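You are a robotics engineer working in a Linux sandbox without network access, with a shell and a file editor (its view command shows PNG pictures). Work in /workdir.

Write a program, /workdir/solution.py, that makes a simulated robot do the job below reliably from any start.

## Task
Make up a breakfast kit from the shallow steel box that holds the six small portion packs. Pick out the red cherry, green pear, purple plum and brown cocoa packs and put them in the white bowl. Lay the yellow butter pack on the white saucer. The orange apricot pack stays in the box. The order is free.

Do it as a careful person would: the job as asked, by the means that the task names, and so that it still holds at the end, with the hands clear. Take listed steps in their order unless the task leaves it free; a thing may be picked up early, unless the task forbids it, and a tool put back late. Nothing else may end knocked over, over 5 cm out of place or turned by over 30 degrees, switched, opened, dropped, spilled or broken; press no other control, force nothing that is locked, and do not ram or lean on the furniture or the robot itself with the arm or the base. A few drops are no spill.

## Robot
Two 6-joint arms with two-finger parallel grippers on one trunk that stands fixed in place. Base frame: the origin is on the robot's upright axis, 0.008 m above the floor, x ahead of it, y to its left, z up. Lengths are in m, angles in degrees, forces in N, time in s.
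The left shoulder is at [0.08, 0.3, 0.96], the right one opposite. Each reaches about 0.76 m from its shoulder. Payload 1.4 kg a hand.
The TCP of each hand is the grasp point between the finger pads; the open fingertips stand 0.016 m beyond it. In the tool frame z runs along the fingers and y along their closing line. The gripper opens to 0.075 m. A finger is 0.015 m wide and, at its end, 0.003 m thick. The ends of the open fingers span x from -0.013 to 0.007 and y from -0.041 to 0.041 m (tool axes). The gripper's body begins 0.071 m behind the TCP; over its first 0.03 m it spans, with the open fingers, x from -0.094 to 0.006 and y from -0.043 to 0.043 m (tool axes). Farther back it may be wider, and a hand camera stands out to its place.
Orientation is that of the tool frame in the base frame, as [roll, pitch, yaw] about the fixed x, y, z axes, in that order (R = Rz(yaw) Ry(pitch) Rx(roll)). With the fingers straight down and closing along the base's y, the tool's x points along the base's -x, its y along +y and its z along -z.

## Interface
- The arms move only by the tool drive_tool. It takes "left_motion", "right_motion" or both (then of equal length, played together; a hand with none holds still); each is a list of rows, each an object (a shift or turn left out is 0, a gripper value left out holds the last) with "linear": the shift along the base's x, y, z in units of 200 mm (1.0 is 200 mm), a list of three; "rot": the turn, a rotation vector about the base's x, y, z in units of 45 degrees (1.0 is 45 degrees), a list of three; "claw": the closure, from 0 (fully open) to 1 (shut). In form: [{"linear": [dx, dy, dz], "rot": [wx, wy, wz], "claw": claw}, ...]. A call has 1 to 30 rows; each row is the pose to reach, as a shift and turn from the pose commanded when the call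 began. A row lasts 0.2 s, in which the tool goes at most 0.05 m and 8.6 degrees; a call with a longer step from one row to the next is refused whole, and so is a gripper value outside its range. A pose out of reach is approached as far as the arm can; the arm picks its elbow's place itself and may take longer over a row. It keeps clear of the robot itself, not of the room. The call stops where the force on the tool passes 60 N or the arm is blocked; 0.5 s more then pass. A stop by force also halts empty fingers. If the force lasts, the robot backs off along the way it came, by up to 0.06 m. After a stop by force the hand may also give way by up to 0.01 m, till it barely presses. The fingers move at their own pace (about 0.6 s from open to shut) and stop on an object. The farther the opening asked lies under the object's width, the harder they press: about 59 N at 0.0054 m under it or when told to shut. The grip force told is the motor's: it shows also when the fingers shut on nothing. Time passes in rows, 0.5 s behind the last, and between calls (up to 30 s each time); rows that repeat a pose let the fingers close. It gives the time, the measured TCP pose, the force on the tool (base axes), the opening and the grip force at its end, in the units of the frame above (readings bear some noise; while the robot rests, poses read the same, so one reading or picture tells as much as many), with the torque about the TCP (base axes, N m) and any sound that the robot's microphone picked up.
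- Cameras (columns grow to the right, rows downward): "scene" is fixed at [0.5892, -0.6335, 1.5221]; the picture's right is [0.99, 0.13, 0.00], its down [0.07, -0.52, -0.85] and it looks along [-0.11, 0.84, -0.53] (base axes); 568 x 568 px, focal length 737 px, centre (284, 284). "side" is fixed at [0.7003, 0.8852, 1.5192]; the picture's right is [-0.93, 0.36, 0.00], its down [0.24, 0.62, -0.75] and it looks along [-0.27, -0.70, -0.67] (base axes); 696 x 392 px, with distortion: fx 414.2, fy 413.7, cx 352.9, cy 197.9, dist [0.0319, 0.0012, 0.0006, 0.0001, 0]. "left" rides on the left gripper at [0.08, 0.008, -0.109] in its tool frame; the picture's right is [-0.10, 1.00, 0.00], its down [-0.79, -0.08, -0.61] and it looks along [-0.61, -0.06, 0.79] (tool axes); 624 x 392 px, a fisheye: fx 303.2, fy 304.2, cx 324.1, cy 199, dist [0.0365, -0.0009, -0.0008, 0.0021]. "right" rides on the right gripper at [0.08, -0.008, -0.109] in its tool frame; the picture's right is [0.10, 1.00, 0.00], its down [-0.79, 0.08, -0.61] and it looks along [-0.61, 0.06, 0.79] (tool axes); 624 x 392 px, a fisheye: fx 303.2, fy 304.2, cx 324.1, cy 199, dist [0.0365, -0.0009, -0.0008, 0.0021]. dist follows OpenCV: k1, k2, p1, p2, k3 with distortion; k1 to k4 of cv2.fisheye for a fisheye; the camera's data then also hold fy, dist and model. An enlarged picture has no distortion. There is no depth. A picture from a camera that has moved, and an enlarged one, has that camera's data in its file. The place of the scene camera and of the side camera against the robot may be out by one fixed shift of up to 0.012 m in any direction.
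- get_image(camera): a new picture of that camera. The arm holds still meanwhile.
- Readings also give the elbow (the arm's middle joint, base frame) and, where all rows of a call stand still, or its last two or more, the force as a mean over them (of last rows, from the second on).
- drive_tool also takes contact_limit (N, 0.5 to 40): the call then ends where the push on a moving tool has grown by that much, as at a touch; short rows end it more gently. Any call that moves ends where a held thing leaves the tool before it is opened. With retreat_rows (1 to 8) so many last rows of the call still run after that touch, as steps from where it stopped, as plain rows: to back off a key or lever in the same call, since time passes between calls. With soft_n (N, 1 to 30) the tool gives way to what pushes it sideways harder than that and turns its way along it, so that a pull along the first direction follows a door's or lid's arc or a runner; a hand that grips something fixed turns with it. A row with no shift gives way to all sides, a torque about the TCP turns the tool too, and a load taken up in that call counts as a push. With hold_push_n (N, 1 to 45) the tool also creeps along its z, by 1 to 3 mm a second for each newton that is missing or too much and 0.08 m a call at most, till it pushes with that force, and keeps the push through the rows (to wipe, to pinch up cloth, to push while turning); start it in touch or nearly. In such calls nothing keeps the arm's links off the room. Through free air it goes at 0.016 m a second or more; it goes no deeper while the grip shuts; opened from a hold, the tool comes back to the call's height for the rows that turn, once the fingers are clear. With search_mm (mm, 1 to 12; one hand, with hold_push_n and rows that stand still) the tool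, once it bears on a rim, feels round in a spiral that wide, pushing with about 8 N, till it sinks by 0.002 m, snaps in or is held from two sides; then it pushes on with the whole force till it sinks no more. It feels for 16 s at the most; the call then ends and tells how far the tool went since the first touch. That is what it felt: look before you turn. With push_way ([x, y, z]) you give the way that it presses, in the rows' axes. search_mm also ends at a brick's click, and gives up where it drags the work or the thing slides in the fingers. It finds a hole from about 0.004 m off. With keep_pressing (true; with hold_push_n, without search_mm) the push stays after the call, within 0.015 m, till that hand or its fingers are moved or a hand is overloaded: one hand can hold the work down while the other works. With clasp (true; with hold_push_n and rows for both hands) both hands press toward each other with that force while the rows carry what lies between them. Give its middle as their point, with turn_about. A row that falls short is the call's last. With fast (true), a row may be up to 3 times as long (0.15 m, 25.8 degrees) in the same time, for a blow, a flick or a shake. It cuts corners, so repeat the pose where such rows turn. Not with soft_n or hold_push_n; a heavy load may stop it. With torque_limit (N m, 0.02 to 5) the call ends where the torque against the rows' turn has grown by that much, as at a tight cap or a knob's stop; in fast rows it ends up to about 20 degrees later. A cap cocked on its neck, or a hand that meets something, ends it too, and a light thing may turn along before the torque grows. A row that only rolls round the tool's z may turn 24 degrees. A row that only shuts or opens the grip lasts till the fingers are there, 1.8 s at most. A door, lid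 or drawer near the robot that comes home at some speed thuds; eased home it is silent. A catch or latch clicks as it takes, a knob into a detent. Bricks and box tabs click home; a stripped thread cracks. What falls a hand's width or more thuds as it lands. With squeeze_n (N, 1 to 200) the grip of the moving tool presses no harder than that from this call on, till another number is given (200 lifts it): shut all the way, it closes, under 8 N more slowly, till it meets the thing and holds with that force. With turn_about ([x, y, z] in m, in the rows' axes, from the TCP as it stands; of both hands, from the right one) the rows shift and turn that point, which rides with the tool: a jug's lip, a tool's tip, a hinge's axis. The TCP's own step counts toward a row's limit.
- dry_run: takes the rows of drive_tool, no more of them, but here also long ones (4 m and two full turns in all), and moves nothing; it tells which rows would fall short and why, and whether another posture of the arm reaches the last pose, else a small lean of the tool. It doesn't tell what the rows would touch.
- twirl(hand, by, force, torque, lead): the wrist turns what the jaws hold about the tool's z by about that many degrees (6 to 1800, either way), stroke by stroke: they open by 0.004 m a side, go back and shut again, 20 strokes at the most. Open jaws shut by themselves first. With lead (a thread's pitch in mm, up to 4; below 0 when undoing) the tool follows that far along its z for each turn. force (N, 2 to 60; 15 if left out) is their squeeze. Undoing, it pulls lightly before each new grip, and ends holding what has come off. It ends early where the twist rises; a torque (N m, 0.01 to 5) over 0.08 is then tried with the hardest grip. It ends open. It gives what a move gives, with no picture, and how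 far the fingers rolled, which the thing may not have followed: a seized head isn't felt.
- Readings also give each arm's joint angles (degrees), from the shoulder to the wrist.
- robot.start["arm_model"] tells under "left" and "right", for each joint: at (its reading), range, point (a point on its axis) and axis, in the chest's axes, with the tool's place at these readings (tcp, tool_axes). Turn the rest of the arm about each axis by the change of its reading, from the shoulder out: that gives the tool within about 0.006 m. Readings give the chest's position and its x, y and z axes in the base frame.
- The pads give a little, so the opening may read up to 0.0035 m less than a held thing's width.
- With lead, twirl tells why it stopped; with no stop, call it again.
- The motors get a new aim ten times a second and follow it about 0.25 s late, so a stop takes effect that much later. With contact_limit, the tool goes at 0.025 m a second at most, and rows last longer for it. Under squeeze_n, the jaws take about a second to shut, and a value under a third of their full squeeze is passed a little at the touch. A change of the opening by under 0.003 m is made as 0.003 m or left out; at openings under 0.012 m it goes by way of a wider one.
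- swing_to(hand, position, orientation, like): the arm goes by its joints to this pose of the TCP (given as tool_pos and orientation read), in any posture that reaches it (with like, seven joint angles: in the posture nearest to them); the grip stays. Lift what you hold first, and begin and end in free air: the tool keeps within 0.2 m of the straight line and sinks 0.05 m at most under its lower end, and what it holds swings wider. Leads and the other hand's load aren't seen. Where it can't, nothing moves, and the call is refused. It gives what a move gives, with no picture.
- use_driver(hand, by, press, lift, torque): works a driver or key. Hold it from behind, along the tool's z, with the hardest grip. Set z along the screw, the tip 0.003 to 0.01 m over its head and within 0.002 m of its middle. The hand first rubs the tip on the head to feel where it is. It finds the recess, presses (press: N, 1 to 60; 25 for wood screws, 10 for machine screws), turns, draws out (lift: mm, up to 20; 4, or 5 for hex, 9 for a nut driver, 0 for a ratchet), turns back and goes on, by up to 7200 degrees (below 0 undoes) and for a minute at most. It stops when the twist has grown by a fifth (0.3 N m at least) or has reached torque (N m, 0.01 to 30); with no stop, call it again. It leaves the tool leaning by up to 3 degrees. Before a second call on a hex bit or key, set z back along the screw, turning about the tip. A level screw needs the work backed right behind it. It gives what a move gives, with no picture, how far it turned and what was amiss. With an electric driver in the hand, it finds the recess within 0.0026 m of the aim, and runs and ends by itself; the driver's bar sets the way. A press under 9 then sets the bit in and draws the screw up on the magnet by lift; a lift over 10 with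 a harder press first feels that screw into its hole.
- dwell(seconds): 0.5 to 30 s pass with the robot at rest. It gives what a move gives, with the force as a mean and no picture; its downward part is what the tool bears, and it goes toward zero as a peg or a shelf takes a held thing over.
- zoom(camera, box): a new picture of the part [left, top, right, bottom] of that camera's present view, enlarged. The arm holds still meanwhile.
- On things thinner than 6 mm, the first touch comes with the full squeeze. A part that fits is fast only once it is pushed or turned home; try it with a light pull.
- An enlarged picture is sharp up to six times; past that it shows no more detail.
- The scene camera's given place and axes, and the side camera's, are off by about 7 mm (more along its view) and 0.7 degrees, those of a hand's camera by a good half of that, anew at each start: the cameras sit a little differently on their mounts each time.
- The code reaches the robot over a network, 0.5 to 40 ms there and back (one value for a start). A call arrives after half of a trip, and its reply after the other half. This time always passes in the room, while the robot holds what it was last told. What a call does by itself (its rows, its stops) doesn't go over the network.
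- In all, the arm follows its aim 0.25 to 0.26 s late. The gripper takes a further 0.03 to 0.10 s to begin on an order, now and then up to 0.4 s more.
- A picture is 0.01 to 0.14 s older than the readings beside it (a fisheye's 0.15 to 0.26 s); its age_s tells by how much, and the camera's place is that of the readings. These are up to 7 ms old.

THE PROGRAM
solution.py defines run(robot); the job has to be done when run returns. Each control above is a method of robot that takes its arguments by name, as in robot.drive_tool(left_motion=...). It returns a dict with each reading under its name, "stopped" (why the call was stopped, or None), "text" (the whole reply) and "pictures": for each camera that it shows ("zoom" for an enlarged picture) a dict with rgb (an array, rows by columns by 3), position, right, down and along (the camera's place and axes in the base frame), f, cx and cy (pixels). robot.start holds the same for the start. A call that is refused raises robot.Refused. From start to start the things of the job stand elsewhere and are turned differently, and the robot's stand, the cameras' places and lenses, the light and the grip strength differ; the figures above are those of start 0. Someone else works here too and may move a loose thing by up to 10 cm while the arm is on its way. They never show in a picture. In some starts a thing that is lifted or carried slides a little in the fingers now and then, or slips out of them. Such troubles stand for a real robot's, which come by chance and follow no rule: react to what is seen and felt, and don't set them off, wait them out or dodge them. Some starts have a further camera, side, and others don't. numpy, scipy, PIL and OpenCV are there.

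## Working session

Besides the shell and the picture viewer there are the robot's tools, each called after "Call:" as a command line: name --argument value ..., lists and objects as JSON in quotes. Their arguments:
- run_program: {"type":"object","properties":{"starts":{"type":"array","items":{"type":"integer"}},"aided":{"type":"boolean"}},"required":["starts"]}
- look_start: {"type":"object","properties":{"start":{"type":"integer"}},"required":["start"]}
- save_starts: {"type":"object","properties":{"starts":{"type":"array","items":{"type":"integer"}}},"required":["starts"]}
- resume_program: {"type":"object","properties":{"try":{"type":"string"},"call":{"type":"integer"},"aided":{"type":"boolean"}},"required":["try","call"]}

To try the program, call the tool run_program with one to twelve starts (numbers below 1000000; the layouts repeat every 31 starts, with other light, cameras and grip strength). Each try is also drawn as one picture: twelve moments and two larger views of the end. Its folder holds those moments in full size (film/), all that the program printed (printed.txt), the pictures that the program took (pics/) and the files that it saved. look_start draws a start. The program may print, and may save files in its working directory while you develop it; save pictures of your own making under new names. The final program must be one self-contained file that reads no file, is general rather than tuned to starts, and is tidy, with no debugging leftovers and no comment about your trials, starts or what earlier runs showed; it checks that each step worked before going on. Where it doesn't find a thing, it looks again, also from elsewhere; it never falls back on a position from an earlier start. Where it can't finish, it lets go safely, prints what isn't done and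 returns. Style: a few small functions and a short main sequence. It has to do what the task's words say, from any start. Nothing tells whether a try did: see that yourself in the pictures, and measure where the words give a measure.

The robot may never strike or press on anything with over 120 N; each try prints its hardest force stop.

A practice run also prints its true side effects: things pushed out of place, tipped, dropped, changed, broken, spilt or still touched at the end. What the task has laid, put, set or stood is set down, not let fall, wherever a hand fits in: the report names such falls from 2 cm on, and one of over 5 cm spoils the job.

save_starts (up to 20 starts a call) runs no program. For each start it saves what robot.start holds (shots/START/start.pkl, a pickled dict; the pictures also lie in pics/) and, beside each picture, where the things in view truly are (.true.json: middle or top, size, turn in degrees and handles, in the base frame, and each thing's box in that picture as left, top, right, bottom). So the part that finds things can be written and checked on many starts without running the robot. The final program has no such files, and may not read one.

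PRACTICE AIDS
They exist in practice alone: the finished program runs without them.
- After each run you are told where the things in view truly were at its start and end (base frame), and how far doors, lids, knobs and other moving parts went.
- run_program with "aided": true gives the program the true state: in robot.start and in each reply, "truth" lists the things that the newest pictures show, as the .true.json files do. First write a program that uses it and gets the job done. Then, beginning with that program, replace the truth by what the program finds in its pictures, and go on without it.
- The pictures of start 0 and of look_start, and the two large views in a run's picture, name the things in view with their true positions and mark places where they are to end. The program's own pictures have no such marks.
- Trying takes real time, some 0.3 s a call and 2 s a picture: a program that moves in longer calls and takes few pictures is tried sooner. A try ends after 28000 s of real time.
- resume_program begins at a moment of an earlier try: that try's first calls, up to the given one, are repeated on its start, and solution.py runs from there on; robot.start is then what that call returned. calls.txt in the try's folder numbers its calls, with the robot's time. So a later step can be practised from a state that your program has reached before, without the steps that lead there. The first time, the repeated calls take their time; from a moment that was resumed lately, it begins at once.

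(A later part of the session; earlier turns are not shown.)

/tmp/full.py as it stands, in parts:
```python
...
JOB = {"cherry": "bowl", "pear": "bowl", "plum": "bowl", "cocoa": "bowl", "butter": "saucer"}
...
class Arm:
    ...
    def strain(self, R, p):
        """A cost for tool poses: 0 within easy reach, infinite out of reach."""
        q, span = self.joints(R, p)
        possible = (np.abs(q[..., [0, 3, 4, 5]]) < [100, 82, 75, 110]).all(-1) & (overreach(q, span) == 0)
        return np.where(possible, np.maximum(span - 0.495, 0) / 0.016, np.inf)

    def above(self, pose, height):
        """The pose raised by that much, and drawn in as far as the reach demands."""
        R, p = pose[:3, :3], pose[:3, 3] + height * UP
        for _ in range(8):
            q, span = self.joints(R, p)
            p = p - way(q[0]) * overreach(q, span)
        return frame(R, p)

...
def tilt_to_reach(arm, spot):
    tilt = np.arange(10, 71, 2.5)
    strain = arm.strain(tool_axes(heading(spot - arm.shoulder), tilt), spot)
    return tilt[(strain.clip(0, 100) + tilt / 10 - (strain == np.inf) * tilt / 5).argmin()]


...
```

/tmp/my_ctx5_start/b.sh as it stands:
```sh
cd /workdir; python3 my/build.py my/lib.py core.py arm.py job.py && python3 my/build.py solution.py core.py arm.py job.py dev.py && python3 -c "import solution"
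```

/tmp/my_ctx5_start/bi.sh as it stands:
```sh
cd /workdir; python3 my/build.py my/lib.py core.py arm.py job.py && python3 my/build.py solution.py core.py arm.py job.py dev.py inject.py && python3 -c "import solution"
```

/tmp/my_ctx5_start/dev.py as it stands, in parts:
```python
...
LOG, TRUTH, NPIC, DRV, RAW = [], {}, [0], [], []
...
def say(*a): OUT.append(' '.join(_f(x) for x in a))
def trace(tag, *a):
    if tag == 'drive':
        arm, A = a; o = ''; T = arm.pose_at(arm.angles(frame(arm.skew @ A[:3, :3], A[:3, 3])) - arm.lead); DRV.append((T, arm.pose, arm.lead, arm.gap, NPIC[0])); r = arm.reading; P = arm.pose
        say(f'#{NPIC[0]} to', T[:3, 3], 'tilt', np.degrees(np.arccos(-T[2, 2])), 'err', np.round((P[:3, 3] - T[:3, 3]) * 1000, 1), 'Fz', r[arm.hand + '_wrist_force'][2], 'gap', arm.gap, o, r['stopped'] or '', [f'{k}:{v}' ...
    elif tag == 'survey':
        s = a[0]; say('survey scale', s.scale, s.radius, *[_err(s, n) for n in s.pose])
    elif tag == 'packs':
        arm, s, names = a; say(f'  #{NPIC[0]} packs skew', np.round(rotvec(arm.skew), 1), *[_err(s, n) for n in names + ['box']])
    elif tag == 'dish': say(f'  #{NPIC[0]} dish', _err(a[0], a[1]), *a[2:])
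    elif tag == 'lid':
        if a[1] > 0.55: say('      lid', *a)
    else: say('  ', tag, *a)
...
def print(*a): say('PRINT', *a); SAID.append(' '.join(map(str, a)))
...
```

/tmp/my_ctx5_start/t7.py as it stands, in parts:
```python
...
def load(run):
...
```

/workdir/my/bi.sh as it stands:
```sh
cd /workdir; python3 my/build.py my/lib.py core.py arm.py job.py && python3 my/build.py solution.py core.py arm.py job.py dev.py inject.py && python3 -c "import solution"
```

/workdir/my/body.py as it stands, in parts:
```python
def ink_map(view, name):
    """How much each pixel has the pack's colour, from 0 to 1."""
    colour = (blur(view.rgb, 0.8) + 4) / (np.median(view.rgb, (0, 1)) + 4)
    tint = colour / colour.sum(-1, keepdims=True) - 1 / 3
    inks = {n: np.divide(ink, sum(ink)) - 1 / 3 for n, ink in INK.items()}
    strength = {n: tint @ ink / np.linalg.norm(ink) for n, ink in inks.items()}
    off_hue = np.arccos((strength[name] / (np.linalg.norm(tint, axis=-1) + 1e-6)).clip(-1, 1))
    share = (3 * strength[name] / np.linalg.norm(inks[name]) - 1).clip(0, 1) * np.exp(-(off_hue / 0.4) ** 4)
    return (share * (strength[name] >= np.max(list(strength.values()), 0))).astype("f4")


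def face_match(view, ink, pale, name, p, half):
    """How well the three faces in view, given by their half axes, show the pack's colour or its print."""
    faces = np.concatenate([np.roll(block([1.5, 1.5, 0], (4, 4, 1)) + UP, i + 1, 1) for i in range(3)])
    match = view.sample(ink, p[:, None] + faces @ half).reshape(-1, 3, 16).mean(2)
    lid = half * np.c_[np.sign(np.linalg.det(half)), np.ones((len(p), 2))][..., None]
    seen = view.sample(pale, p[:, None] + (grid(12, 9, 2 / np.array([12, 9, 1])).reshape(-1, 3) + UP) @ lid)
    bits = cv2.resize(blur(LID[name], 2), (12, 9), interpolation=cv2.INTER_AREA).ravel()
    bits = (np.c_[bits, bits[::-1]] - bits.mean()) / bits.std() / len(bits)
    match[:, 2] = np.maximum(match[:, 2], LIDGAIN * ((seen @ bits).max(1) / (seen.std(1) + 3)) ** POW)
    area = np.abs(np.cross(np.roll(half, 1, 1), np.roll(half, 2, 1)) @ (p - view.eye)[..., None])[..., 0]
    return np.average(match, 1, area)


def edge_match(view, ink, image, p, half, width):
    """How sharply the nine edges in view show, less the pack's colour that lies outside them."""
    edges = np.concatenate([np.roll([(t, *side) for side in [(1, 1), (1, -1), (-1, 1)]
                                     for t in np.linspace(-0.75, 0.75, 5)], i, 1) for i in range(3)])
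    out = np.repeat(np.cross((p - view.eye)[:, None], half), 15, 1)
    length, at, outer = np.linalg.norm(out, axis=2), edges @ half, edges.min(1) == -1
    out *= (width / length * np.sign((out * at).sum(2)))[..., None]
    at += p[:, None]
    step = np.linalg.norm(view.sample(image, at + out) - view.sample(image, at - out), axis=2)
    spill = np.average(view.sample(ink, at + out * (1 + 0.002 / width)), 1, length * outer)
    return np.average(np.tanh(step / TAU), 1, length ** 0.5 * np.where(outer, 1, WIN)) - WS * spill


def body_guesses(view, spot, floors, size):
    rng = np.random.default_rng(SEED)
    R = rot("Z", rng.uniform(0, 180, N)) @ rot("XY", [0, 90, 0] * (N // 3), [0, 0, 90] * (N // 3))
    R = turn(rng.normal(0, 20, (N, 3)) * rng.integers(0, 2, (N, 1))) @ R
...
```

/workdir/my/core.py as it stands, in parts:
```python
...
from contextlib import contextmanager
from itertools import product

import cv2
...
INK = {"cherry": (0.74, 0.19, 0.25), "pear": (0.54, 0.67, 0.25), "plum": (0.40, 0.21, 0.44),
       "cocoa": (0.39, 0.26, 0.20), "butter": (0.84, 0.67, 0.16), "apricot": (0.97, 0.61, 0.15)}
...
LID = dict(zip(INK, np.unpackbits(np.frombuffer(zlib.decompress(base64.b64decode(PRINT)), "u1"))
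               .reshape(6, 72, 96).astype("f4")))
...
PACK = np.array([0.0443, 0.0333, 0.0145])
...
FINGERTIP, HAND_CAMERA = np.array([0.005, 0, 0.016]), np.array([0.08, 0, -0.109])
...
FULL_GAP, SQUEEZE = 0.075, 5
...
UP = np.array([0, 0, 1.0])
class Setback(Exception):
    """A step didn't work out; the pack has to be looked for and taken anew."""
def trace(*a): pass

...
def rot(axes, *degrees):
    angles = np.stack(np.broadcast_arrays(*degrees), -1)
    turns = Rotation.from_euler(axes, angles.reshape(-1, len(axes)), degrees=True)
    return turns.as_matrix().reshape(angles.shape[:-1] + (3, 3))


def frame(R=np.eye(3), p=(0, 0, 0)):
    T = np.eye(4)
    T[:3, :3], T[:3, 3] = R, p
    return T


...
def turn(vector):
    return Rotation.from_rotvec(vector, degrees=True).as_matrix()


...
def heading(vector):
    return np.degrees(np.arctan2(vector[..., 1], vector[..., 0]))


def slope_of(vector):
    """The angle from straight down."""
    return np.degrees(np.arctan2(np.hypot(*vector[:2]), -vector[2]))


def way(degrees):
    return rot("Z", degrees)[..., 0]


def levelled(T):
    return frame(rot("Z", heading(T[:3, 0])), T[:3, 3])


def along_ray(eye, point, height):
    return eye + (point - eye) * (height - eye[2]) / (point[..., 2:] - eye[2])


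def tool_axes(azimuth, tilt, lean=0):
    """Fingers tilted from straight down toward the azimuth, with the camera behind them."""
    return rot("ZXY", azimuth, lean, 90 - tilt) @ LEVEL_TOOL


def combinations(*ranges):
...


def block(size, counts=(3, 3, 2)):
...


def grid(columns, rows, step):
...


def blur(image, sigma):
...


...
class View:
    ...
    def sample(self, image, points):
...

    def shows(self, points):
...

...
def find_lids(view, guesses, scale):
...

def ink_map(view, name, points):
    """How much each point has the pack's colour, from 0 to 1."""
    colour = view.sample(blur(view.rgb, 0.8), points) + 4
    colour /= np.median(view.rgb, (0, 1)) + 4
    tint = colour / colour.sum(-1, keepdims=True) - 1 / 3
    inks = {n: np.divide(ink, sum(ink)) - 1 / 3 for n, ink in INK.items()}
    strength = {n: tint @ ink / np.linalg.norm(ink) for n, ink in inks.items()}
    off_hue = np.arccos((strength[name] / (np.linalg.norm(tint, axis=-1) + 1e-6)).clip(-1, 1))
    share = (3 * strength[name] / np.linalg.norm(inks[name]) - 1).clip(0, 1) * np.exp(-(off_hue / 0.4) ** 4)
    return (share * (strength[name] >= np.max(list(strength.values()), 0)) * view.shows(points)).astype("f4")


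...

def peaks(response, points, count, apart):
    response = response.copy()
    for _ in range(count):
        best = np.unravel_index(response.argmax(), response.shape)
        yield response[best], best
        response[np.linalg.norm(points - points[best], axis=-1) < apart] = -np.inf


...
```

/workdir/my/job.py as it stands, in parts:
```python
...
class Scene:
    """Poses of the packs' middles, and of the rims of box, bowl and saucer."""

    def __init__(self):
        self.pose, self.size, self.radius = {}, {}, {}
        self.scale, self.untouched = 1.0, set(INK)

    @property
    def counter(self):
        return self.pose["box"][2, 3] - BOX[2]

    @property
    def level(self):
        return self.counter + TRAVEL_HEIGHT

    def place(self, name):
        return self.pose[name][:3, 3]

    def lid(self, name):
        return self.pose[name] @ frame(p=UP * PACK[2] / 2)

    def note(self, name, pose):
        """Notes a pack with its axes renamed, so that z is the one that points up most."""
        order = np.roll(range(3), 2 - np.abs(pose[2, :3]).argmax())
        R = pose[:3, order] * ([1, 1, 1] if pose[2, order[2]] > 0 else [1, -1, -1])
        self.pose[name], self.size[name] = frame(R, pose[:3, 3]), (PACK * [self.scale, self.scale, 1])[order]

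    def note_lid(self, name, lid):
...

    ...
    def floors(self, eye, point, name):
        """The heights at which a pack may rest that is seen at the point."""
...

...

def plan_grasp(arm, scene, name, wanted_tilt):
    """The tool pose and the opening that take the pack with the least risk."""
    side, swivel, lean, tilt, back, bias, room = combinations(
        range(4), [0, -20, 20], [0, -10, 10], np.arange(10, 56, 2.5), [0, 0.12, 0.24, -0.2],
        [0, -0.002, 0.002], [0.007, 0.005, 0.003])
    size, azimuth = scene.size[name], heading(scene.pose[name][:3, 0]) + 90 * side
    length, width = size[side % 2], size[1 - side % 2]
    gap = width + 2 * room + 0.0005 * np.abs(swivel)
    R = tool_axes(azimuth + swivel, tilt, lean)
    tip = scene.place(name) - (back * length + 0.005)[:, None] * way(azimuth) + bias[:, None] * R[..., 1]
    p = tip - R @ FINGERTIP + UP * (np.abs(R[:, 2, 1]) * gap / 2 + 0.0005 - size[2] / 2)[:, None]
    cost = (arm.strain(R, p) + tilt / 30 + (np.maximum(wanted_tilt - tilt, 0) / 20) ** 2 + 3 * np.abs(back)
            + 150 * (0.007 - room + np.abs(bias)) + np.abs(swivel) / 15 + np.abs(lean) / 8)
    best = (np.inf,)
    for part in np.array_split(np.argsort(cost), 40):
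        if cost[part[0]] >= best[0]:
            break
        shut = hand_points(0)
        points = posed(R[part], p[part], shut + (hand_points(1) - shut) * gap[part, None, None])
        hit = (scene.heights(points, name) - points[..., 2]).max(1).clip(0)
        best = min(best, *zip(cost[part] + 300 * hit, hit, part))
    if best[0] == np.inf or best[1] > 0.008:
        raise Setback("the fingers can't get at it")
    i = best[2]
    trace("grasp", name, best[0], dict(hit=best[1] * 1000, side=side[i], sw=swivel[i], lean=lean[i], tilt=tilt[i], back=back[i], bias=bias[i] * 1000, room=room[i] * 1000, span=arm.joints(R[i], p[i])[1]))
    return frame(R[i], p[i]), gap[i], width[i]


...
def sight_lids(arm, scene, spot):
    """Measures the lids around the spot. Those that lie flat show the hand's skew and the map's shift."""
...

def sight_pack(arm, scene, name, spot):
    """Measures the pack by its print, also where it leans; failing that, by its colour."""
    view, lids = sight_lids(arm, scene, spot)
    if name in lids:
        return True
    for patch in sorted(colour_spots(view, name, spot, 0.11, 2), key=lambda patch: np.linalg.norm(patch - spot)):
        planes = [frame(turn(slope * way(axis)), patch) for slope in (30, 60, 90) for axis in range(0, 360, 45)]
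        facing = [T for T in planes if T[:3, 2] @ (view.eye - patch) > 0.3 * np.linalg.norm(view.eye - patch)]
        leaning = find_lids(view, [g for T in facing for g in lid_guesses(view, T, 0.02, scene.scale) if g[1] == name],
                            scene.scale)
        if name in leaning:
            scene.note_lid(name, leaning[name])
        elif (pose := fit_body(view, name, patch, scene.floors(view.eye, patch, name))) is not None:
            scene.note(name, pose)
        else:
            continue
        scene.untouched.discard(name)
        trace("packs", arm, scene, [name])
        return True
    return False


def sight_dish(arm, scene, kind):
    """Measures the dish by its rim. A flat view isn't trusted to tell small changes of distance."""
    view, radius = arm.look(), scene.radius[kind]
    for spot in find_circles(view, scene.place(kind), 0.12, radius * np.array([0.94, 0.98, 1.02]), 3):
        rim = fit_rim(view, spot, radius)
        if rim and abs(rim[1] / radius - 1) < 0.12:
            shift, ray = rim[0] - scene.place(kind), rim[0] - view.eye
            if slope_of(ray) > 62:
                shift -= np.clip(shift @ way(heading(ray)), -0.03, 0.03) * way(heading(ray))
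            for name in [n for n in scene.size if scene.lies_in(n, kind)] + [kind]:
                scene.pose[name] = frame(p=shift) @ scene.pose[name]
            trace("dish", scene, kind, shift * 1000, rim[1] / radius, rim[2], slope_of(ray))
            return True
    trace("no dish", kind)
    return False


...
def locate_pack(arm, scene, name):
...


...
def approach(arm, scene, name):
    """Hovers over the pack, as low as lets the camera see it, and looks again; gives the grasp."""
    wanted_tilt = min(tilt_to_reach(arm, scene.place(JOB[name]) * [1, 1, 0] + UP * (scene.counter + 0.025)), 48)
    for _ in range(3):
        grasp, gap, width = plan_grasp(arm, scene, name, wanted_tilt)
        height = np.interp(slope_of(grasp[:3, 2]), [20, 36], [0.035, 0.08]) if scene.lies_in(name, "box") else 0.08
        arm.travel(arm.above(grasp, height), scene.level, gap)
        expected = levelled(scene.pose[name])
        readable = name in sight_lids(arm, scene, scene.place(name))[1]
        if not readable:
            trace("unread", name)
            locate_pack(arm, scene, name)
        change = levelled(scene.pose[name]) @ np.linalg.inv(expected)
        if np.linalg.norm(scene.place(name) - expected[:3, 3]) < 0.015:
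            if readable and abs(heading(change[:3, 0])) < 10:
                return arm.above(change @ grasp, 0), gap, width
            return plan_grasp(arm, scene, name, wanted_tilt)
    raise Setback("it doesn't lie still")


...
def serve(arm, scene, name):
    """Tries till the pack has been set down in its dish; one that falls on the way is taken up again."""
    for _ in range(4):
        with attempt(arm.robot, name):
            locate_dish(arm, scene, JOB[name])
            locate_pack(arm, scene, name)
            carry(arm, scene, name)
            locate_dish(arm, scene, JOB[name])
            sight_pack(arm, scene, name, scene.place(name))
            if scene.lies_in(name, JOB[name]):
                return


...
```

```bash
cd /workdir && python3 - <<'E'
import pickle,numpy as np
np.set_printoptions(precision=1,suppress=True,linewidth=200)
R=pickle.load(open('/tmp/rows.pkl','rb'))
for r in R:
    if abs(r['e3']-r['e2'])>3.5:
        print(r['run'],r['name'],'%.0f %.0f %.0f'%(r['e1'],r['e2'],r['e3']),'dskew',r['sk'])
        for j in (0,4,5,6)[:4]:
            if j<r['Q'].shape[1]: print('   j',j,r['Q'][r['i1']-1:r['i1']+1,j],r['Q'][r['i1']+1:r['i2']+1,j],r['Q'][r['i2']+1:,j])
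E
grep -n 'mount' runs/016_start17/trace.txt; sed -n '/^#5[2-4] to/,/^#61 to/p' runs/016_start17/trace.txt | cut -c1-150 | head -40
```

```text
014_start39 cherry -2 3 -1 dskew [-0.2  0.5  0. ]
   j 0 [-15.9   1.6] [2.  1.9] [1.4 1.3 1.3]
   j 4 [72.3 73.2] [80.5 72.4] [68.4 63.1 62.3]
   j 5 [88.7 89.8] [92.  91.7] [92.1 92.2 92.1]
   j 6 [-0.5  0.3] [3.5 3.4] [3.2 3.6 3.6]
014_start39 cocoa -2 2 -3 dskew [0.3 0.9 0. ]
   j 0 [-16.5   9. ] [10.6 10.7] [10.1 10.1 10.1]
   j 4 [71.9 59.4] [60.9 59.5] [47.5 41.9 41.8]
   j 5 [88.1 89.7] [96.9 96.9] [96.4 96.6 96.7]
   j 6 [0.1 0.1] [11.  10.9] [11.2 11.  10.7]
014_start39 butter 9 4 -0 dskew [0. 0. 0.]
   j 0 [31.5 -0.6] [-0.4 -0.1] [0.4 0.3 0.3]
   j 4 [59.8 65.8] [59.9 57.7] [46.  39.3 38.7]
   j 5 [92.2 89.8] [91.5 91.4] [91.9 91.2 91.2]
   j 6 [-0.7  0.1] [2.4 2.3] [2.8 2.8 2.5]
016_start17 plum -2 -12 -3 dskew [0.2 0.6 0. ]
   j 0 [-22.2  14.3] [15.1 15.3] [15.9 16.1 16.1]
   j 4 [73.8 68.5] [73.9 70.3] [62.2 55.9 55.9]
   j 5 [85.5 86.8] [92.1 92.3] [92.2 92.5 92.5]
   j 6 [0.6 0.2] [15.4 15.3] [15.7 15.6 15.4]
016_start17 butter 3 -2 4 dskew [-0.2  0.4 -0.1]
   j 0 [30.8 -3.3] [-3.8 -3.9] [-3.1 -3.4 -3.3]
   j 4 [64.8 62.6] [57.6 57.5] [44.9 40.  39.3]
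   j 5 [88.  86.2] [84.7 84.9] [85.2 84.8 84.8]
   j 6 [0.1 1. ] [-1.5 -1.1] [-1.5 -1.5 -1.2]
016_start48 plum -1 -7 -2 dskew [0.1 0.9 0. ]
   j 0 [-21.9  14.2] [15.3 15.1] [15.9 15.6 15.6]
   j 4 [72.8 66.9] [73.6 67.9] [60.8 55.3 55.3]
   j 5 [85.5 86.9] [92.3 92.5] [93.  92.9 92.7]
   j 6 [0.6 0.2] [15.4 15.3] [15.8 15.4 15.4]
016_start48 cocoa -6 -7 -0 dskew [0.  0.4 0. ]
   j 0 [-22.1   5.6] [6.4 6.5] [6.7 6.9 6.9]
   j 4 [74.3 62.1] [56.4 56.3] [45.  39.8 39.4]
   j 5 [85.  86.1] [90.5 90.6] [90.5 90.8 90.9]
   j 6 [0.6 1.3] [6.7 6.3] [6.5 6.5 6.5]
016_start48 cocoa -4 -5 2 dskew [ 0.   0.4 -0. ]
   j 0 [-22.7   8.8] [9.8 9.5] [10.   9.7  9.7]
   j 4 [69. 63.] [50.5 50.6] [36.6 31.3 30.3]
   j 5 [84.9 86.4] [94.1 93.9] [93.6 93.6 93.5]
   j 6 [0.5 1.3] [10.4 10.5] [9.7 9.3 9.3]
016_start48 butter 1 -3 2 dskew [-0.2  0.3 -0.1]
   j 0 [28.9 -3.1] [-3.6 -3.5] [-3.2 -3.1 -3.1]
   j 4 [62.8 62.8] [55.3 56.9] [44.1 37.3 36.8]
   j 5 [87.8 85.9] [84.9 85. ] [85.  85.1 85.1]
   j 6 [0.1 1.2] [-1.5 -1.2] [-1.6 -1.2 -1.2]
16:   mount 0.994 [ 2.302 -0.27   8.089]
#52 to [0.545 0.483 1.001] tilt 25.7 err [0.4 0.3 1.4] Fz 1.6 gap 0.0413   
   rim [0.57  0.493 0.93 ] [72.542  1.186  0.974] 0.917 0.157 [206.172 211.059 207.785]
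  #53 dish bow [ 5 13  3] [-0.62   0.447  0.   ] 1.04 0.157 48.5
   view 42.5 0.22
#54 to [0.562 0.163 0.976] tilt 22.2 err [-0.4 -0.8  0.1] Fz 0.2 gap 0.075   
      lid apricot 0.947 apricot (0.6614722013473511, 'cherry') [0.666 0.141 0.891] [-0.429  0.805  0.033]
      lid cocoa 0.978 cocoa (0.5349245667457581, 'plum') [0.666 0.231 0.891] [-0.161  0.906  0.025]
      lid plum 0.943 plum (0.4352535009384155, 'cocoa') [0.59  0.152 0.893] [-0.721  1.198 -0.37 ]
   follow ['apricot', 'cocoa', 'plum'] -0.385 [-2.638 -2.297  1.797]
  #55 packs skew [4.2 1.6 0. ] apr [ 3 -1  5] coc [ 1 -1  6] plu [ 3 -2  6] box [2 0 6]
   grasp plum 0.833 hit=0 side=2 sw=0 lean=0 tilt=22.5 back=0 bias=0 room=7 span=0.496
#56 to [0.565 0.158 0.976] tilt 22.5 err [ 0.1  0.7 -1.1] Fz -4.4 gap 0.045   
#57 to [0.584 0.153 0.938] tilt 22.5 err [-1.7 -1.3 -2.7] Fz -1 gap 0.045   
      lid plum 0.958 plum (0.4513976573944092, 'cocoa') [0.595 0.142 0.895] [-0.116 -0.195 -0.824]
      lid apricot 0.885 apricot (0.6147785782814026, 'cherry') [0.671 0.131 0.895] [-0.287 -1.051 -0.623]
      lid apricot 0.561 cherry (0.5603816509246826, 'apricot') [0.542 0.195 0.92 ] [ 2.161 15.253  2.28 ]
      lid apricot 0.628 cherry (0.6042957901954651, 'apricot') [0.592 0.124 0.865] [ -6.275 -10.144  -4.328]
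      lid cherry 0.637 cherry (0.5966112613677979, 'apricot') [0.605 0.122 0.851] [ 5.12  -7.397  4.903]
   follow ['plum', 'apricot'] -0.554 [  4.059 -10.321   1.477]
  #58 packs skew [4.4 2.2 0. ] plu [  5 -12   8] apr [  7 -12   7] box [  6 -10   8]
#59 to [0.588 0.143 0.919] tilt 22.5 err [1.  1.1 0.1] Fz 2.1 gap 0.045   
#60 to [0.588 0.143 0.897] tilt 22.5 err [ 0.6  0.  -1.6] Fz 1.7 gap 0.045   
        TRUE plum portion [0.587, 0.146, 0.883] 178 0 was [0.589, 0.152, 0.88]
#61 to [0.588 0.143 0.897] tilt 22.5 err [-0.2 -0.1  1.8] Fz 0.1 gap 0.0324   
```

```bash
cd /workdir && python3 - <<'E'
p='my/core.py'; s=open(p).read()
a=s.index('def ink_map('); b=s.index('def peaks(')
s=s[:a]+'''def ink_map(view, name):
    """How much each pixel has the pack's colour, from 0 to 1."""
    colour = (blur(view.rgb, 0.8) + 4) / (np.median(view.rgb, (0, 1)) + 4)
    tint = colour / colour.sum(-1, keepdims=True) - 1 / 3
    inks = {n: np.divide(ink, sum(ink)) - 1 / 3 for n, ink in INK.items()}
    strength = {n: tint @ ink / np.linalg.norm(ink) for n, ink in inks.items()}
    off_hue = np.arccos((strength[name] / (np.linalg.norm(tint, axis=-1) + 1e-6)).clip(-1, 1))
    share = (3 * strength[name] / np.linalg.norm(inks[name]) - 1).clip(0, 1) * np.exp(-(off_hue / 0.4) ** 4)
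    return (share * (strength[name] >= np.max(list(strength.values()), 0))).astype("f4")


def colour_spots(view, name, centre, reach, count):
    """Middles of pack-sized patches of the pack's colour."""
    points = centre + grid(int(reach / 0.0015), int(reach / 0.0015), 0.003)
    ink = view.sample(ink_map(view, name), points) * view.shows(points)
    ink *= np.linalg.norm(points - centre, axis=-1) < reach
    return [points[at] for match, at in peaks(blur(ink, 4) - blur(ink, 10), points, count, 0.04) if match > 0.03]


def face_match(view, ink, pale, name, p, half):
    """How well a block's three faces in view, given by their half axes, show the pack's colour or print."""
    faces = np.concatenate([np.roll(block([1.5, 1.5, 0], (4, 4, 1)) + UP, i + 1, 1) for i in range(3)])
    match = view.sample(ink, p[:, None] + faces @ half).reshape(-1, 3, 16).mean(2)
    lid = half * np.c_[np.sign(np.linalg.det(half)), np.ones((len(p), 2))][..., None]
    seen = view.sample(pale, p[:, None] + (grid(12, 9, 2 / np.array([12, 9, 1])).reshape(-1, 3) + UP) @ lid)
    bits = cv2.resize(blur(LID[name], 2), (12, 9), interpolation=cv2.INTER_AREA).ravel()
    bits = (np.c_[bits, bits[::-1]] - bits.mean()) / bits.std() / len(bits)
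    match[:, 2] = np.maximum(match[:, 2], 1.8 * ((seen @ bits).max(1) / (seen.std(1) + 3)) ** 3)
    area = np.abs(np.cross(np.roll(half, 1, 1), np.roll(half, 2, 1)) @ (p - view.eye)[..., None])[..., 0]
    return np.average(match, 1, area)


def edge_match(view, ink, image, p, half, width):
    """How sharply a block's nine edges in view show, less the pack's colour that lies outside them."""
    edges = np.concatenate([np.roll([(t, *side) for side in [(1, 1), (1, -1), (-1, 1)]
                                     for t in np.linspace(-0.75, 0.75, 5)], i, 1) for i in range(3)])
    out = np.repeat(np.cross((p - view.eye)[:, None], half), 15, 1)
    length, at, outer = np.linalg.norm(out, axis=2), edges @ half, edges.min(1) == -1
    out *= (width / length * np.sign((out * at).sum(2)))[..., None]
    at += p[:, None]
    step = np.linalg.norm(view.sample(image, at + out) - view.sample(image, at - out), axis=2)
    spill = np.average(view.sample(ink, at + out * (1 + 0.002 / width)), 1, length * outer)
    return np.average(np.tanh(step / 0.4), 1, length ** 0.5 * np.where(outer, 1, 0.4)) - 0.4 * spill


def body_guesses(view, spot, floors, size, count=18000):
    """Turns and middles of a block that is seen near the spot, resting on any face or leaning."""
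    rng = np.random.default_rng(0)
    R = rot("Z", rng.uniform(0, 180, count)) @ rng.choice(rot("XY", [0, 90, 0], [0, 0, 90]), count)
    R = turn(rng.normal(0, 20, (count, 3)) * rng.integers(0, 2, (count, 1))) @ R
    height = rng.choice(floors, count) + np.abs(R[:, 2]) @ size / 2
    return R, along_ray(view.eye, spot + rng.normal(0, 0.007, (count, 3)), height[:, None])


def fit_body(view, name, spot, floors, size):
    """Fits a block to a pack that has tumbled, by ever finer nudges of the best guesses: (match, pose)."""
    R, p = body_guesses(view, spot, floors, size)
    rng, pixels = np.random.default_rng(0), view.lens["f"] / np.linalg.norm(p[0] - view.eye)
    ink, pale, brood = ink_map(view, name), blur(view.pale, 0.001 * pixels), 1
    for width, keep in np.geomspace([0.003, 300], [0.0006, 6], 16):
        image, axes = np.log(blur(view.rgb, 0.5 * width * pixels) + 10), np.swapaxes(R, 1, 2)
        half = axes * np.sign(axes @ (view.eye - p)[..., None]) * (size[:, None] - 0.001) / 2
        foot, lean = p[:, 2] - np.abs(R[:, 2]) @ size / 2, np.arccos(np.abs(R[:, 2]).max(1).clip(0, 1))
        match = (edge_match(view, ink, image, p, half, width) + 0.7 * face_match(view, ink, pale, name, p, half)
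                 - 10 * np.abs(foot - foot.clip(min(floors), max(floors))) - 0.2 * lean.clip(0, 0.3))
        best = match.reshape(-1, brood).argmax(1) + np.arange(0, len(p), brood)
        best, brood = best[np.argsort(-match[best])[:int(keep)]], 30
        fit = match[best[0]], frame(R[best[0]], p[best[0]])
        spin, shift = rng.normal(0, width, (2, brood, 3)) * np.linspace(0, 1.2, brood)[:, None]
        R, p = (turn(3500 * spin) @ R[best, None]).reshape(-1, 3, 3), (p[best, None] + shift).reshape(-1, 3)
    trace("body", name, *fit)
    return fit


'''+s[b:]
s=s.replace('from itertools import product\n','')
open(p,'w').write(s)

p='my/job.py'; s=open(p).read()
s=s.replace('''    def place(self, name):''','''    @property
    def pack(self):
        return PACK * [self.scale, self.scale, 1]

    def place(self, name):''')
s=s.replace("(PACK * [self.scale, self.scale, 1])[order]","self.pack[order]")
s=s.replace('''    def note(self, name, pose):''','''    def corners(self, name):
        return block(self.size[name], (2, 2, 2)) @ self.pose[name][:3, :3].T

    def note(self, name, pose):''')
a=s.index('def plan_grasp('); b=s.index('    best = (np.inf,)')
s=s[:a]+'''def plan_grasp(arm, scene, name, wanted_tilt):
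    """The tool pose and the opening that take the pack with the least risk."""
    rooms = [0.011, 0.008, 0.005, 0.003]
    side, swivel, lean, tilt, back, share, left, right = combinations(
        range(4), [0, -20, 20], [0, -10, 10], np.arange(10, 56, 2.5), [0, 0.12, 0.24, -0.2], [1, 0.6], rooms, rooms)
    across, size = scene.pose[name][:3, side % 2].T, scene.size[name]
    azimuth, width, length, depth = heading(across) + 90 + 180 * (side // 2), size[side % 2], size[1 - side % 2], share * size[2]
    R = tool_axes(azimuth + swivel, tilt, lean)
    askew = np.degrees(np.arccos(np.abs((R[..., 1] * across).sum(1)).clip(0, 1)))
    gap = width + left + right + 0.0005 * askew
    tip = scene.place(name) - (back * length + 0.005)[:, None] * way(azimuth) + (left - right)[:, None] / 2 * R[..., 1]
    p = tip - R @ FINGERTIP + UP * (np.abs(R[:, 2, 1]) * gap / 2 + 0.0005 + size[2] / 2 - depth)[:, None]
    cost = (arm.strain(R, p) + tilt / 30 + (np.maximum(wanted_tilt - tilt, 0) / 20) ** 2 + 3 * np.abs(back) + askew / 15
            + np.abs(lean) / 18 + 0.02 / depth + 0.0016 / left + 0.0016 / right + np.where(gap > FULL_GAP, np.inf, 0))
'''+s[b:]
s=s.replace("np.array_split(np.argsort(cost), 40)","np.array_split(np.argsort(cost), 100)")
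s=s.replace("bias=bias[i] * 1000, room=room[i] * 1000,","sh=share[i], l=left[i] * 1000, r=right[i] * 1000, askew=askew[i],")
s=s.replace("side=side[i], sw","az=(azimuth[i] + 180) % 360 - 180, w=width[i] * 1000, sw")
a=s.index('def sight_pack('); b=s.index('def sight_dish(')
s=s[:a]+'''def sight_pack(arm, scene, name, spot):
    """Measures the pack by its print or, where it has tumbled, by its colour and edges."""
    view, lids = sight_lids(arm, scene, spot)
    if name in lids:
        return True
    fits = [fit_body(view, name, patch, scene.floors(view.eye, patch, name), scene.pack)
            for patch in colour_spots(view, name, spot, 0.11, 2) if slope_of(patch - view.eye) < 70]
    match, pose = max(fits, key=lambda fit: fit[0], default=(0, None))
    if match < 1.1:
        return False
    faces = [pose @ frame(R, R @ UP * PACK[2] / 2) for R in rot("XZ", [0, 0, 180, 180], [0, 180, 0, 180])]
    lids = find_lids(view, [(1, name, T) for T in faces if T[:3, 2] @ (view.eye - T[:3, 3]) > 0], scene.scale)
    if name in lids:
        scene.note_lid(name, lids[name])
    else:
        scene.note(name, pose)
    scene.untouched.discard(name)
    trace("packs", arm, scene, [name])
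    return True


'''+s[b:]
a=s.index('        expected = levelled(scene.pose[name])'); b=s.index('''    raise Setback("it doesn't lie still")''')
s=s[:a]+'''        expected, corners = scene.place(name), scene.corners(name)
        if not sight_pack(arm, scene, name, expected):
            trace("unread", name)
            locate_pack(arm, scene, name)
        shift = scene.place(name) - expected
        turned = np.linalg.norm(scene.corners(name) - corners[:, None], axis=2).min(0).max() > 0.007
        if np.linalg.norm(shift) < 0.015 and not turned:
            return arm.above(frame(p=shift) @ grasp, 0), gap, width
'''+s[b:]
s=s.replace('''    for _ in range(3):
        grasp, gap''','''    for _ in range(4):
        grasp, gap''')
open(p,'w').write(s)
p='my/dev.py'; s=open(p).read()
s=s.replace("    elif tag == 'lid':","""    elif tag == 'body':
        say('   body', a[0], a[1], a[2][:3, 3], 'tilt', np.degrees(np.arccos(abs(a[2][2, 2]).clip(0, 1)))); LOG[-1].setdefault('fits', []).append(a)
    elif tag == 'lid':""")
open(p,'w').write(s)
E
sh my/b.sh; cat my/t13.py
```

```text
import sys;sys.path.insert(0,'my')
from t8 import *
INFO={}
lib.trace=lambda t,*a:INFO.__setitem__(t,a)
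for s in (list(map(int,sys.argv[1:])) or range(31)):
    w,a=world(s);o=f'{s:2d} '+' '.join(f'{np.hypot(*(w.place(k)-a.shoulder)[:2]):.2f}/{np.hypot(*(w.place(k)-a.shoulder*[1,-1,1])[:2]):.2f}' for k in('box','bowl','saucer'))
    for n in JOB:
      try:
        wt=tilt_to_reach(a,w.place(JOB[n])*[1,1,0]+UP*(w.counter+0.025))
        g,gap,wd=plan_grasp(a,w,n,wt);held=np.linalg.inv(g)@w.pose[n];a.reading=dict(a.reading);a.reading[a.hand+'_grip_width']=wd
        r=plan_release(a,w,n,held);w.pose[n]=r@held;G=INFO['grasp'][2];Rl=INFO['release'][2]
        o+=f" |{n[:2]} {G['tilt']:.0f}{'' if G['side']==2 and G['sw']==0 and G['lean']==0 else '*'} h{G['hit']:.0f}>{Rl['tilt']:.0f} n{Rl['near']:.0f} f{Rl['fall']:.0f} z{Rl['height']:.0f}"
      except Setback as e: o+=f' |{n[:2]} {e}'
    print(o,flush=True)
```

```bash
cd /workdir && python3 - <<'E'
p='my/t13.py'; s=open(p).read()
s=s.replace("G['side']==2 and","abs(G['az'])<45 and G['sh']==1 and").replace(" h{G['hit']:.0f}>"," {G['l']:.0f}/{G['r']:.0f} h{G['hit']:.0f}>").replace("wt=tilt_to_reach(a,w.place(JOB[n])*[1,1,0]+UP*(w.counter+0.025))","wt=min(48,tilt_to_reach(a,w.place(JOB[n])*[1,1,0]+UP*(w.counter+0.025)))")
open(p,'w').write(s)
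E
time python3 my/t13.py 0 6 7 12 17 19 20 24 26 30
```

```text
 0 0.55/0.76 0.51/0.91 0.63/0.62 |ch 15 11/11 h0>20 n0 f1 z31 |pe 15 11/11 h0>18 n0 f0 z47 |pl 20 11/11 h0>20 n0 f0 z63 |co 30 11/11 h0>20 n0 f0 z78 |bu 35 5/11 h0>40 n0 f0 z18
 6 0.51/0.77 0.54/0.94 0.52/0.57 |ch 15 11/11 h0>25 n0 f0 z31 |pe 15 11/11 h0>25 n0 f2 z48 |pl 15 11/11 h0>28 n0 f1 z65 |co 25 11/11 h0>28 n0 f0 z80 |bu 22 5/11 h0>18 n0 f0 z17
 7 0.56/0.75 0.55/0.92 0.71/0.69 |ch 18 11/11 h0>25 n0 f1 z31 |pe 18 11/11 h0>28 n0 f1 z48 |pl 22 11/11 h0>30 n0 f2 z64 |co 32 11/11 h0>30 n0 f0 z79 |bu 42 5/11 h0>55 n14 f0 z19
12 0.59/0.98 0.70/1.19 0.53/0.78 |ch 42 11/11 h0>55 n21 f0 z48 |pe 42 11/11 h0>62 n0 f0 z70 |pl 42 11/11 h0>52 n35 f0 z64 |co 42 11/11 h0>62 n0 f0 z85 |bu 50 3/11 h0>45 n0 f0 z17
17 0.57/0.78 0.54/0.93 0.59/0.58 |ch 20 11/11 h0>25 n0 f1 z31 |pe 22 11/11 h0>25 n0 f1 z43 |pl 25 11/11 h0>32 n0 f0 z62 |co 38 11/11 h0>32 n0 f0 z77 |bu 38 5/11 h0>32 n0 f0 z17
19 0.60/0.71 0.57/0.89 0.75/0.64 |ch 25 11/11 h0>30 n0 f1 z31 |pe 28 11/11 h0>35 n0 f1 z48 |pl 32 11/11 h0>32 n0 f0 z59 |co 42 11/11 h0>35 n0 f1 z77 |bu 42 5/11 h0>58 n35 f0 z24
20 0.58/0.72 0.62/0.92 0.68/0.59 |ch 35 11/11 h0>42 n0 f1 z31 |pe 35 11/11 h0>42 n0 f2 z48 |pl 35 11/11 h0>45 n0 f1 z64 |co 40 11/11 h0>45 n21 f0 z70 |bu 42 5/11 h0>52 n0 f0 z19
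24 0.60/0.91 0.72/1.14 0.61/0.75 |ch 42 11/11 h0>60 n21 f1 z51 |pe 42 11/11 h0>58 n35 f0 z63 |pl 42 11/11 h0>68 n0 f0 z84 |co 42 11/11 h0>60 n28 f0 z76 |bu 45 5/11 h1>40 n0 f0 z17
26 0.60/0.86 0.76/1.11 0.65/0.72 |ch 42 11/11 h0>68 n35 f0 z60 |pe 42 11/11 h0>70 n35 f0 z74 |pl 42 11/11 h0>70 n35 f1 z94 |co 45 11/11 h0>70 n35 f0 z108 |bu 48 3/11 h0>52 n0 f0 z18
30 0.54/0.77 0.70/0.72 0.44/0.86 |ch 42 11/11 h0>55 n14 f2 z45 |pe 42 11/11 h0>62 n0 f0 z65 |pl 42 11/11 h0>55 n28 f0 z69 |co 42 11/11 h0>62 n0 f0 z89 |bu 52 3/11 h1>48 n0 f0 z17
real	0m11.393s
user	0m10.621s
sys	0m0.824s
```

```bash
cd /workdir && sh my/bi.sh
```

```text
(no output)
```

Call:
run_program --starts '[48,49,52]' --aided true

```text
start 48: the program ran to its end; ended at 538 s after 290 calls; force stops 0; side effects: butter portion tipped; picture: runs/018_start48/film.png
truly, at the start (base frame, m): cherry portion middle [0.592, 0.314, 0.88], turned 179.0 degrees; cereal bowl middle [0.566, 0.479, 0.898], turned -62.0 degrees; pear portion middle [0.591, 0.234, 0.88], turned 179.0 degrees; plum portion middle [0.589, 0.154, 0.88], turned 179.0 degrees; cocoa portion middle [0.666, 0.233, 0.88], turned 179.0 degrees; butter portion middle [0.668, 0.323, 0.88], turned 179.0 degrees; saucer middle [0.56, -0.004, 0.878], turned 1.0 degrees; probe thermometer switch middle [0.539, -0.43, 0.877], turned to -0.0 degrees (shut 0.0, open 44.0); probe thermometer middle [0.567, -0.323, 0.879], turned -91.0 degrees; fruit pan middle [0.631, 0.233, 0.883], turned -91.0 degrees; apricot portion middle [0.664, 0.143, 0.88], turned 179.0 degrees; salad counter top drawer middle [0.676, -0.328, 0.686], slid to 0.0 (shut 0.0, open 0.46); ice maker switch middle [0.717, -0.188, 0.949], turned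 to -0.0 degrees (shut 0.0, open 44.0); blending pot middle [0.642, -0.597, 0.924], turned 179.0 degrees; plate warmer door middle [0.502, 0.239, 0.506], turned to 0.0 degrees (shut 0.0, open 100.0); egg middle [0.6, 0.662, 0.891], turned -177.0 degrees
truly, at the end (base frame, m): cherry portion middle [0.573, 0.47, 0.911], turned -156.0 degrees; cereal bowl middle [0.575, 0.496, 0.898], turned -56.0 degrees; pear portion middle [0.572, 0.512, 0.89], turned -162.0 degrees; plum portion middle [0.581, 0.477, 0.897], turned 114.0 degrees; cocoa portion middle [0.536, 0.501, 0.905], turned 89.0 degrees; butter portion middle [0.554, -0.007, 0.899], turned -174.0 degrees; saucer middle [0.562, -0.006, 0.878], turned 2.0 degrees; probe thermometer switch middle [0.539, -0.43, 0.877], turned to -0.0 degrees (shut 0.0, open 44.0); probe thermometer middle [0.567, -0.323, 0.879], turned -91.0 degrees; fruit pan middle [0.631, 0.234, 0.883], turned -91.0 degrees; apricot portion middle [0.669, 0.139, 0.88], turned 179.0 degrees; salad counter top drawer middle [0.676, -0.328, 0.686], slid to 0.0 (shut 0.0, open 0.46); ice maker switch middle [0.717, -0.188, 0.949], turned to -0.0 degrees (shut 0.0, open 44.0); blending pot middle [0.642, -0.597, 0.924], turned 179.0 degrees; egg middle [0.6, 0.662, 0.891], turned -177.0 degrees
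truly, parts that move: probe thermometer switch turns from 0 (shut) to 44 (open) degrees: -0 at the start, -0 to -0 on the way, -0 at the end; salad counter top drawer slides from 0 (shut) to 460 (open) mm: 0 at the start, 0 to 0 on the way, 0 at the end; ice maker switch turns from 0 (shut) to 44 (open) degrees: -0 at the start, -0 to -0 on the way, -0 at the end; plate warmer door turns from 0 (shut) to 100 (open) degrees: 0 at the start, 0 to 0 on the way, 0 at the end; plate warmer dial turns from 0 (shut) to 180 (open) degrees: 0 at the start, 0 to 0 on the way, 0 at the end
cherry: stopped in row 4 (left hand): the held thing left th; cherry: INJ; cherry: the fingers didn't get hold of it; pear: INJ; plum: INJ; cocoa: INJ; butter: INJ; butter: the fingers didn't get hold of it; butter: stopped in row 7 (left hand): the held thing left th 11 ['done']

start 49: the program ran to its end; ended at 792 s after 408 calls; force stops 0; side effects: cereal bowl was pushed out of place; cherry portion was dropped, not set down; cherry portion was let fall 8 cm into its place; plum portion was let fall 5 cm into its place; picture: runs/018_start49/film.png
truly, at the start (base frame, m): cherry portion middle [0.572, 0.274, 0.868], turned -178.0 degrees; cereal bowl middle [0.66, 0.432, 0.886], turned -75.0 degrees; pear portion middle [0.574, 0.194, 0.868], turned -178.0 degrees; plum portion middle [0.577, 0.114, 0.868], turned -178.0 degrees; cocoa portion middle [0.649, 0.197, 0.868], turned -178.0 degrees; butter portion middle [0.647, 0.287, 0.868], turned -178.0 degrees; saucer middle [0.595, -0.048, 0.867], turned 164.0 degrees; probe thermometer middle [0.58, -0.363, 0.868], turned -88.0 degrees; probe thermometer switch middle [0.557, -0.472, 0.866], turned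 to -0.0 degrees (shut 0.0, open 44.0); fruit pan middle [0.614, 0.196, 0.872], turned -88.0 degrees; apricot portion middle [0.652, 0.107, 0.868], turned -178.0 degrees; salad counter top drawer middle [0.638, -0.364, 0.674], slid to 0.0504 (shut 0.0, open 0.46); ice maker switch middle [0.723, -0.221, 0.937], turned to -0.0 degrees (shut 0.0, open 44.0); side plate middle [0.627, -0.265, 0.625], turned -79.0 degrees; egg middle [0.562, 0.622, 0.88], turned -174.0 degrees; side plate middle [0.631, -0.463, 0.625], turned -84.0 degrees
truly, at the end (base frame, m): cherry portion middle [0.654, 0.501, 0.878], turned -2.0 degrees; cereal bowl middle [0.652, 0.484, 0.886], turned -90.0 degrees; pear portion middle [0.651, 0.478, 0.889], turned 178.0 degrees; plum portion middle [0.649, 0.46, 0.889], turned 177.0 degrees; cocoa portion middle [0.646, 0.438, 0.902], turned 176.0 degrees; butter portion middle [0.648, 0.287, 0.868], turned -178.0 degrees; saucer middle [0.595, -0.048, 0.867], turned 164.0 degrees; probe thermometer middle [0.58, -0.363, 0.868], turned -88.0 degrees; probe thermometer switch middle [0.557, -0.472, 0.866], turned to -0.0 degrees (shut 0.0, open 44.0); fruit pan middle [0.615, 0.196, 0.872], turned -88.0 degrees; salad counter top drawer middle [0.638, -0.364, 0.674], slid to 0.0504 (shut 0.0, open 0.46); ice maker switch middle [0.723, -0.221, 0.937], turned to -0.0 degrees (shut 0.0, open 44.0); apricot portion middle [0.653, 0.107, 0.868], turned -178.0 degrees; side plate middle [0.627, -0.265, 0.625], turned -79.0 degrees; egg middle [0.577, 0.611, 0.88], turned -155.0 degrees; side plate middle [0.631, -0.463, 0.625], turned -84.0 degrees
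truly, parts that move: probe thermometer switch turns from 0 (shut) to 44 (open) degrees: -0 at the start, -0 to -0 on the way, -0 at the end; salad counter top drawer slides from 0 (shut) to 460 (open) mm: 50.4 at the start, 50.4 to 50.4 on the way, 50.4 at the end; ice maker switch turns from 0 (shut) to 44 (open) degrees: -0 at the start, -0 to -0 on the way, -0 at the end; egg boiler switch turns from 0 (shut) to 44 (open) degrees: -0 at the start, -0 to -0 on the way, -0 at the end; plate warmer door turns from 0 (shut) to 100 (open) degrees: 0 at the start, 0 to 0 on the way, 0 at the end; plate warmer dial turns from 0 (shut) to 180 (open) degrees: 0 at the start, 0 to 0 on the way, 0 at the end
cherry: INJ; cherry: the fingers didn't get hold of it; pear: INJ; plum: INJ; plum: the fingers didn't get hold of it; plum: it isn't to be seen; cocoa: INJ; cocoa: the fingers didn't get hold of it; butter: the fingers can't get at it; cherry: the fingers can't get at it; cocoa: it doesn't lie still 29 ["not done: the butter pack isn't known to be in the saucer"]

start 52: the program ran to its end; ended at 450 s after 239 calls; force stops 0; side effects: none; picture: runs/018_start52/film.png
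truly, at the start (base frame, m): cherry portion middle [0.577, 0.282, 0.869], turned 179.0 degrees; cereal bowl middle [0.579, 0.442, 0.887], turned -72.0 degrees; pear portion middle [0.575, 0.202, 0.869], turned 179.0 degrees; plum portion middle [0.573, 0.122, 0.869], turned 179.0 degrees; cocoa portion middle [0.65, 0.2, 0.869], turned 179.0 degrees; butter portion middle [0.652, 0.29, 0.869], turned 179.0 degrees; saucer middle [0.55, -0.032, 0.867], turned -169.0 degrees; probe thermometer middle [0.548, -0.355, 0.869], turned -91.0 degrees; probe thermometer switch middle [0.519, -0.462, 0.866], turned to -0.0 degrees (shut 0.0, open 44.0); fruit pan middle [0.615, 0.201, 0.873], turned -91.0 degrees; apricot portion middle [0.647, 0.11, 0.869], turned 179.0 degrees; ice maker switch middle [0.699, -0.221, 0.938], turned to -0.0 degrees (shut 0.0, open 44.0); salad counter top drawer middle [0.657, -0.36, 0.675], slid to 0.0 (shut 0.0, open 0.46); egg middle [0.586, 0.63, 0.881], turned -177.0 degrees; blending pot middle [0.621, -0.629, 0.913], turned 179.0 degrees; egg middle [0.647, 0.618, 0.882], turned 178.0 degrees
truly, at the end (base frame, m): cherry portion middle [0.589, 0.478, 0.879], turned -158.0 degrees; cereal bowl middle [0.593, 0.46, 0.887], turned -67.0 degrees; pear portion middle [0.604, 0.458, 0.893], turned 73.0 degrees; plum portion middle [0.582, 0.475, 0.903], turned -161.0 degrees; cocoa portion middle [0.601, 0.439, 0.888], turned -155.0 degrees; butter portion middle [0.544, -0.029, 0.874], turned 147.0 degrees; saucer middle [0.55, -0.032, 0.867], turned -169.0 degrees; probe thermometer middle [0.548, -0.355, 0.869], turned -91.0 degrees; probe thermometer switch middle [0.519, -0.462, 0.866], turned to -0.0 degrees (shut 0.0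, open 44.0); fruit pan middle [0.615, 0.199, 0.873], turned -92.0 degrees; ice maker switch middle [0.699, -0.221, 0.938], turned to -0.0 degrees (shut 0.0, open 44.0); apricot portion middle [0.648, 0.109, 0.869], turned 179.0 degrees; salad counter top drawer middle [0.657, -0.36, 0.675], slid to 0.0 (shut 0.0, open 0.46); egg middle [0.586, 0.63, 0.881], turned -177.0 degrees; blending pot middle [0.621, -0.629, 0.913], turned 179.0 degrees; egg middle [0.647, 0.618, 0.882], turned 178.0 degrees
truly, parts that move: probe thermometer switch turns from 0 (shut) to 44 (open) degrees: -0 at the start, -0 to -0 on the way, -0 at the end; ice maker switch turns from 0 (shut) to 44 (open) degrees: -0 at the start, -0 to -0 on the way, -0 at the end; salad counter top drawer slides from 0 (shut) to 460 (open) mm: 0 at the start, 0 to 0 on the way, 0 at the end; plate warmer door turns from 0 (shut) to 100 (open) degrees: 0 at the start, 0 to 0 on the way, 0 at the end; plate warmer dial turns from 0 (shut) to 180 (open) degrees: 0 at the start, 0 to 0 on the way, 0 at the end
cherry: INJ; pear: INJ; pear: stopped in row 6 (left hand): the held thing left the ; pear: the fingers didn't get hold of it; plum: INJ; cocoa: INJ; butter: INJ 8 ['done']
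```

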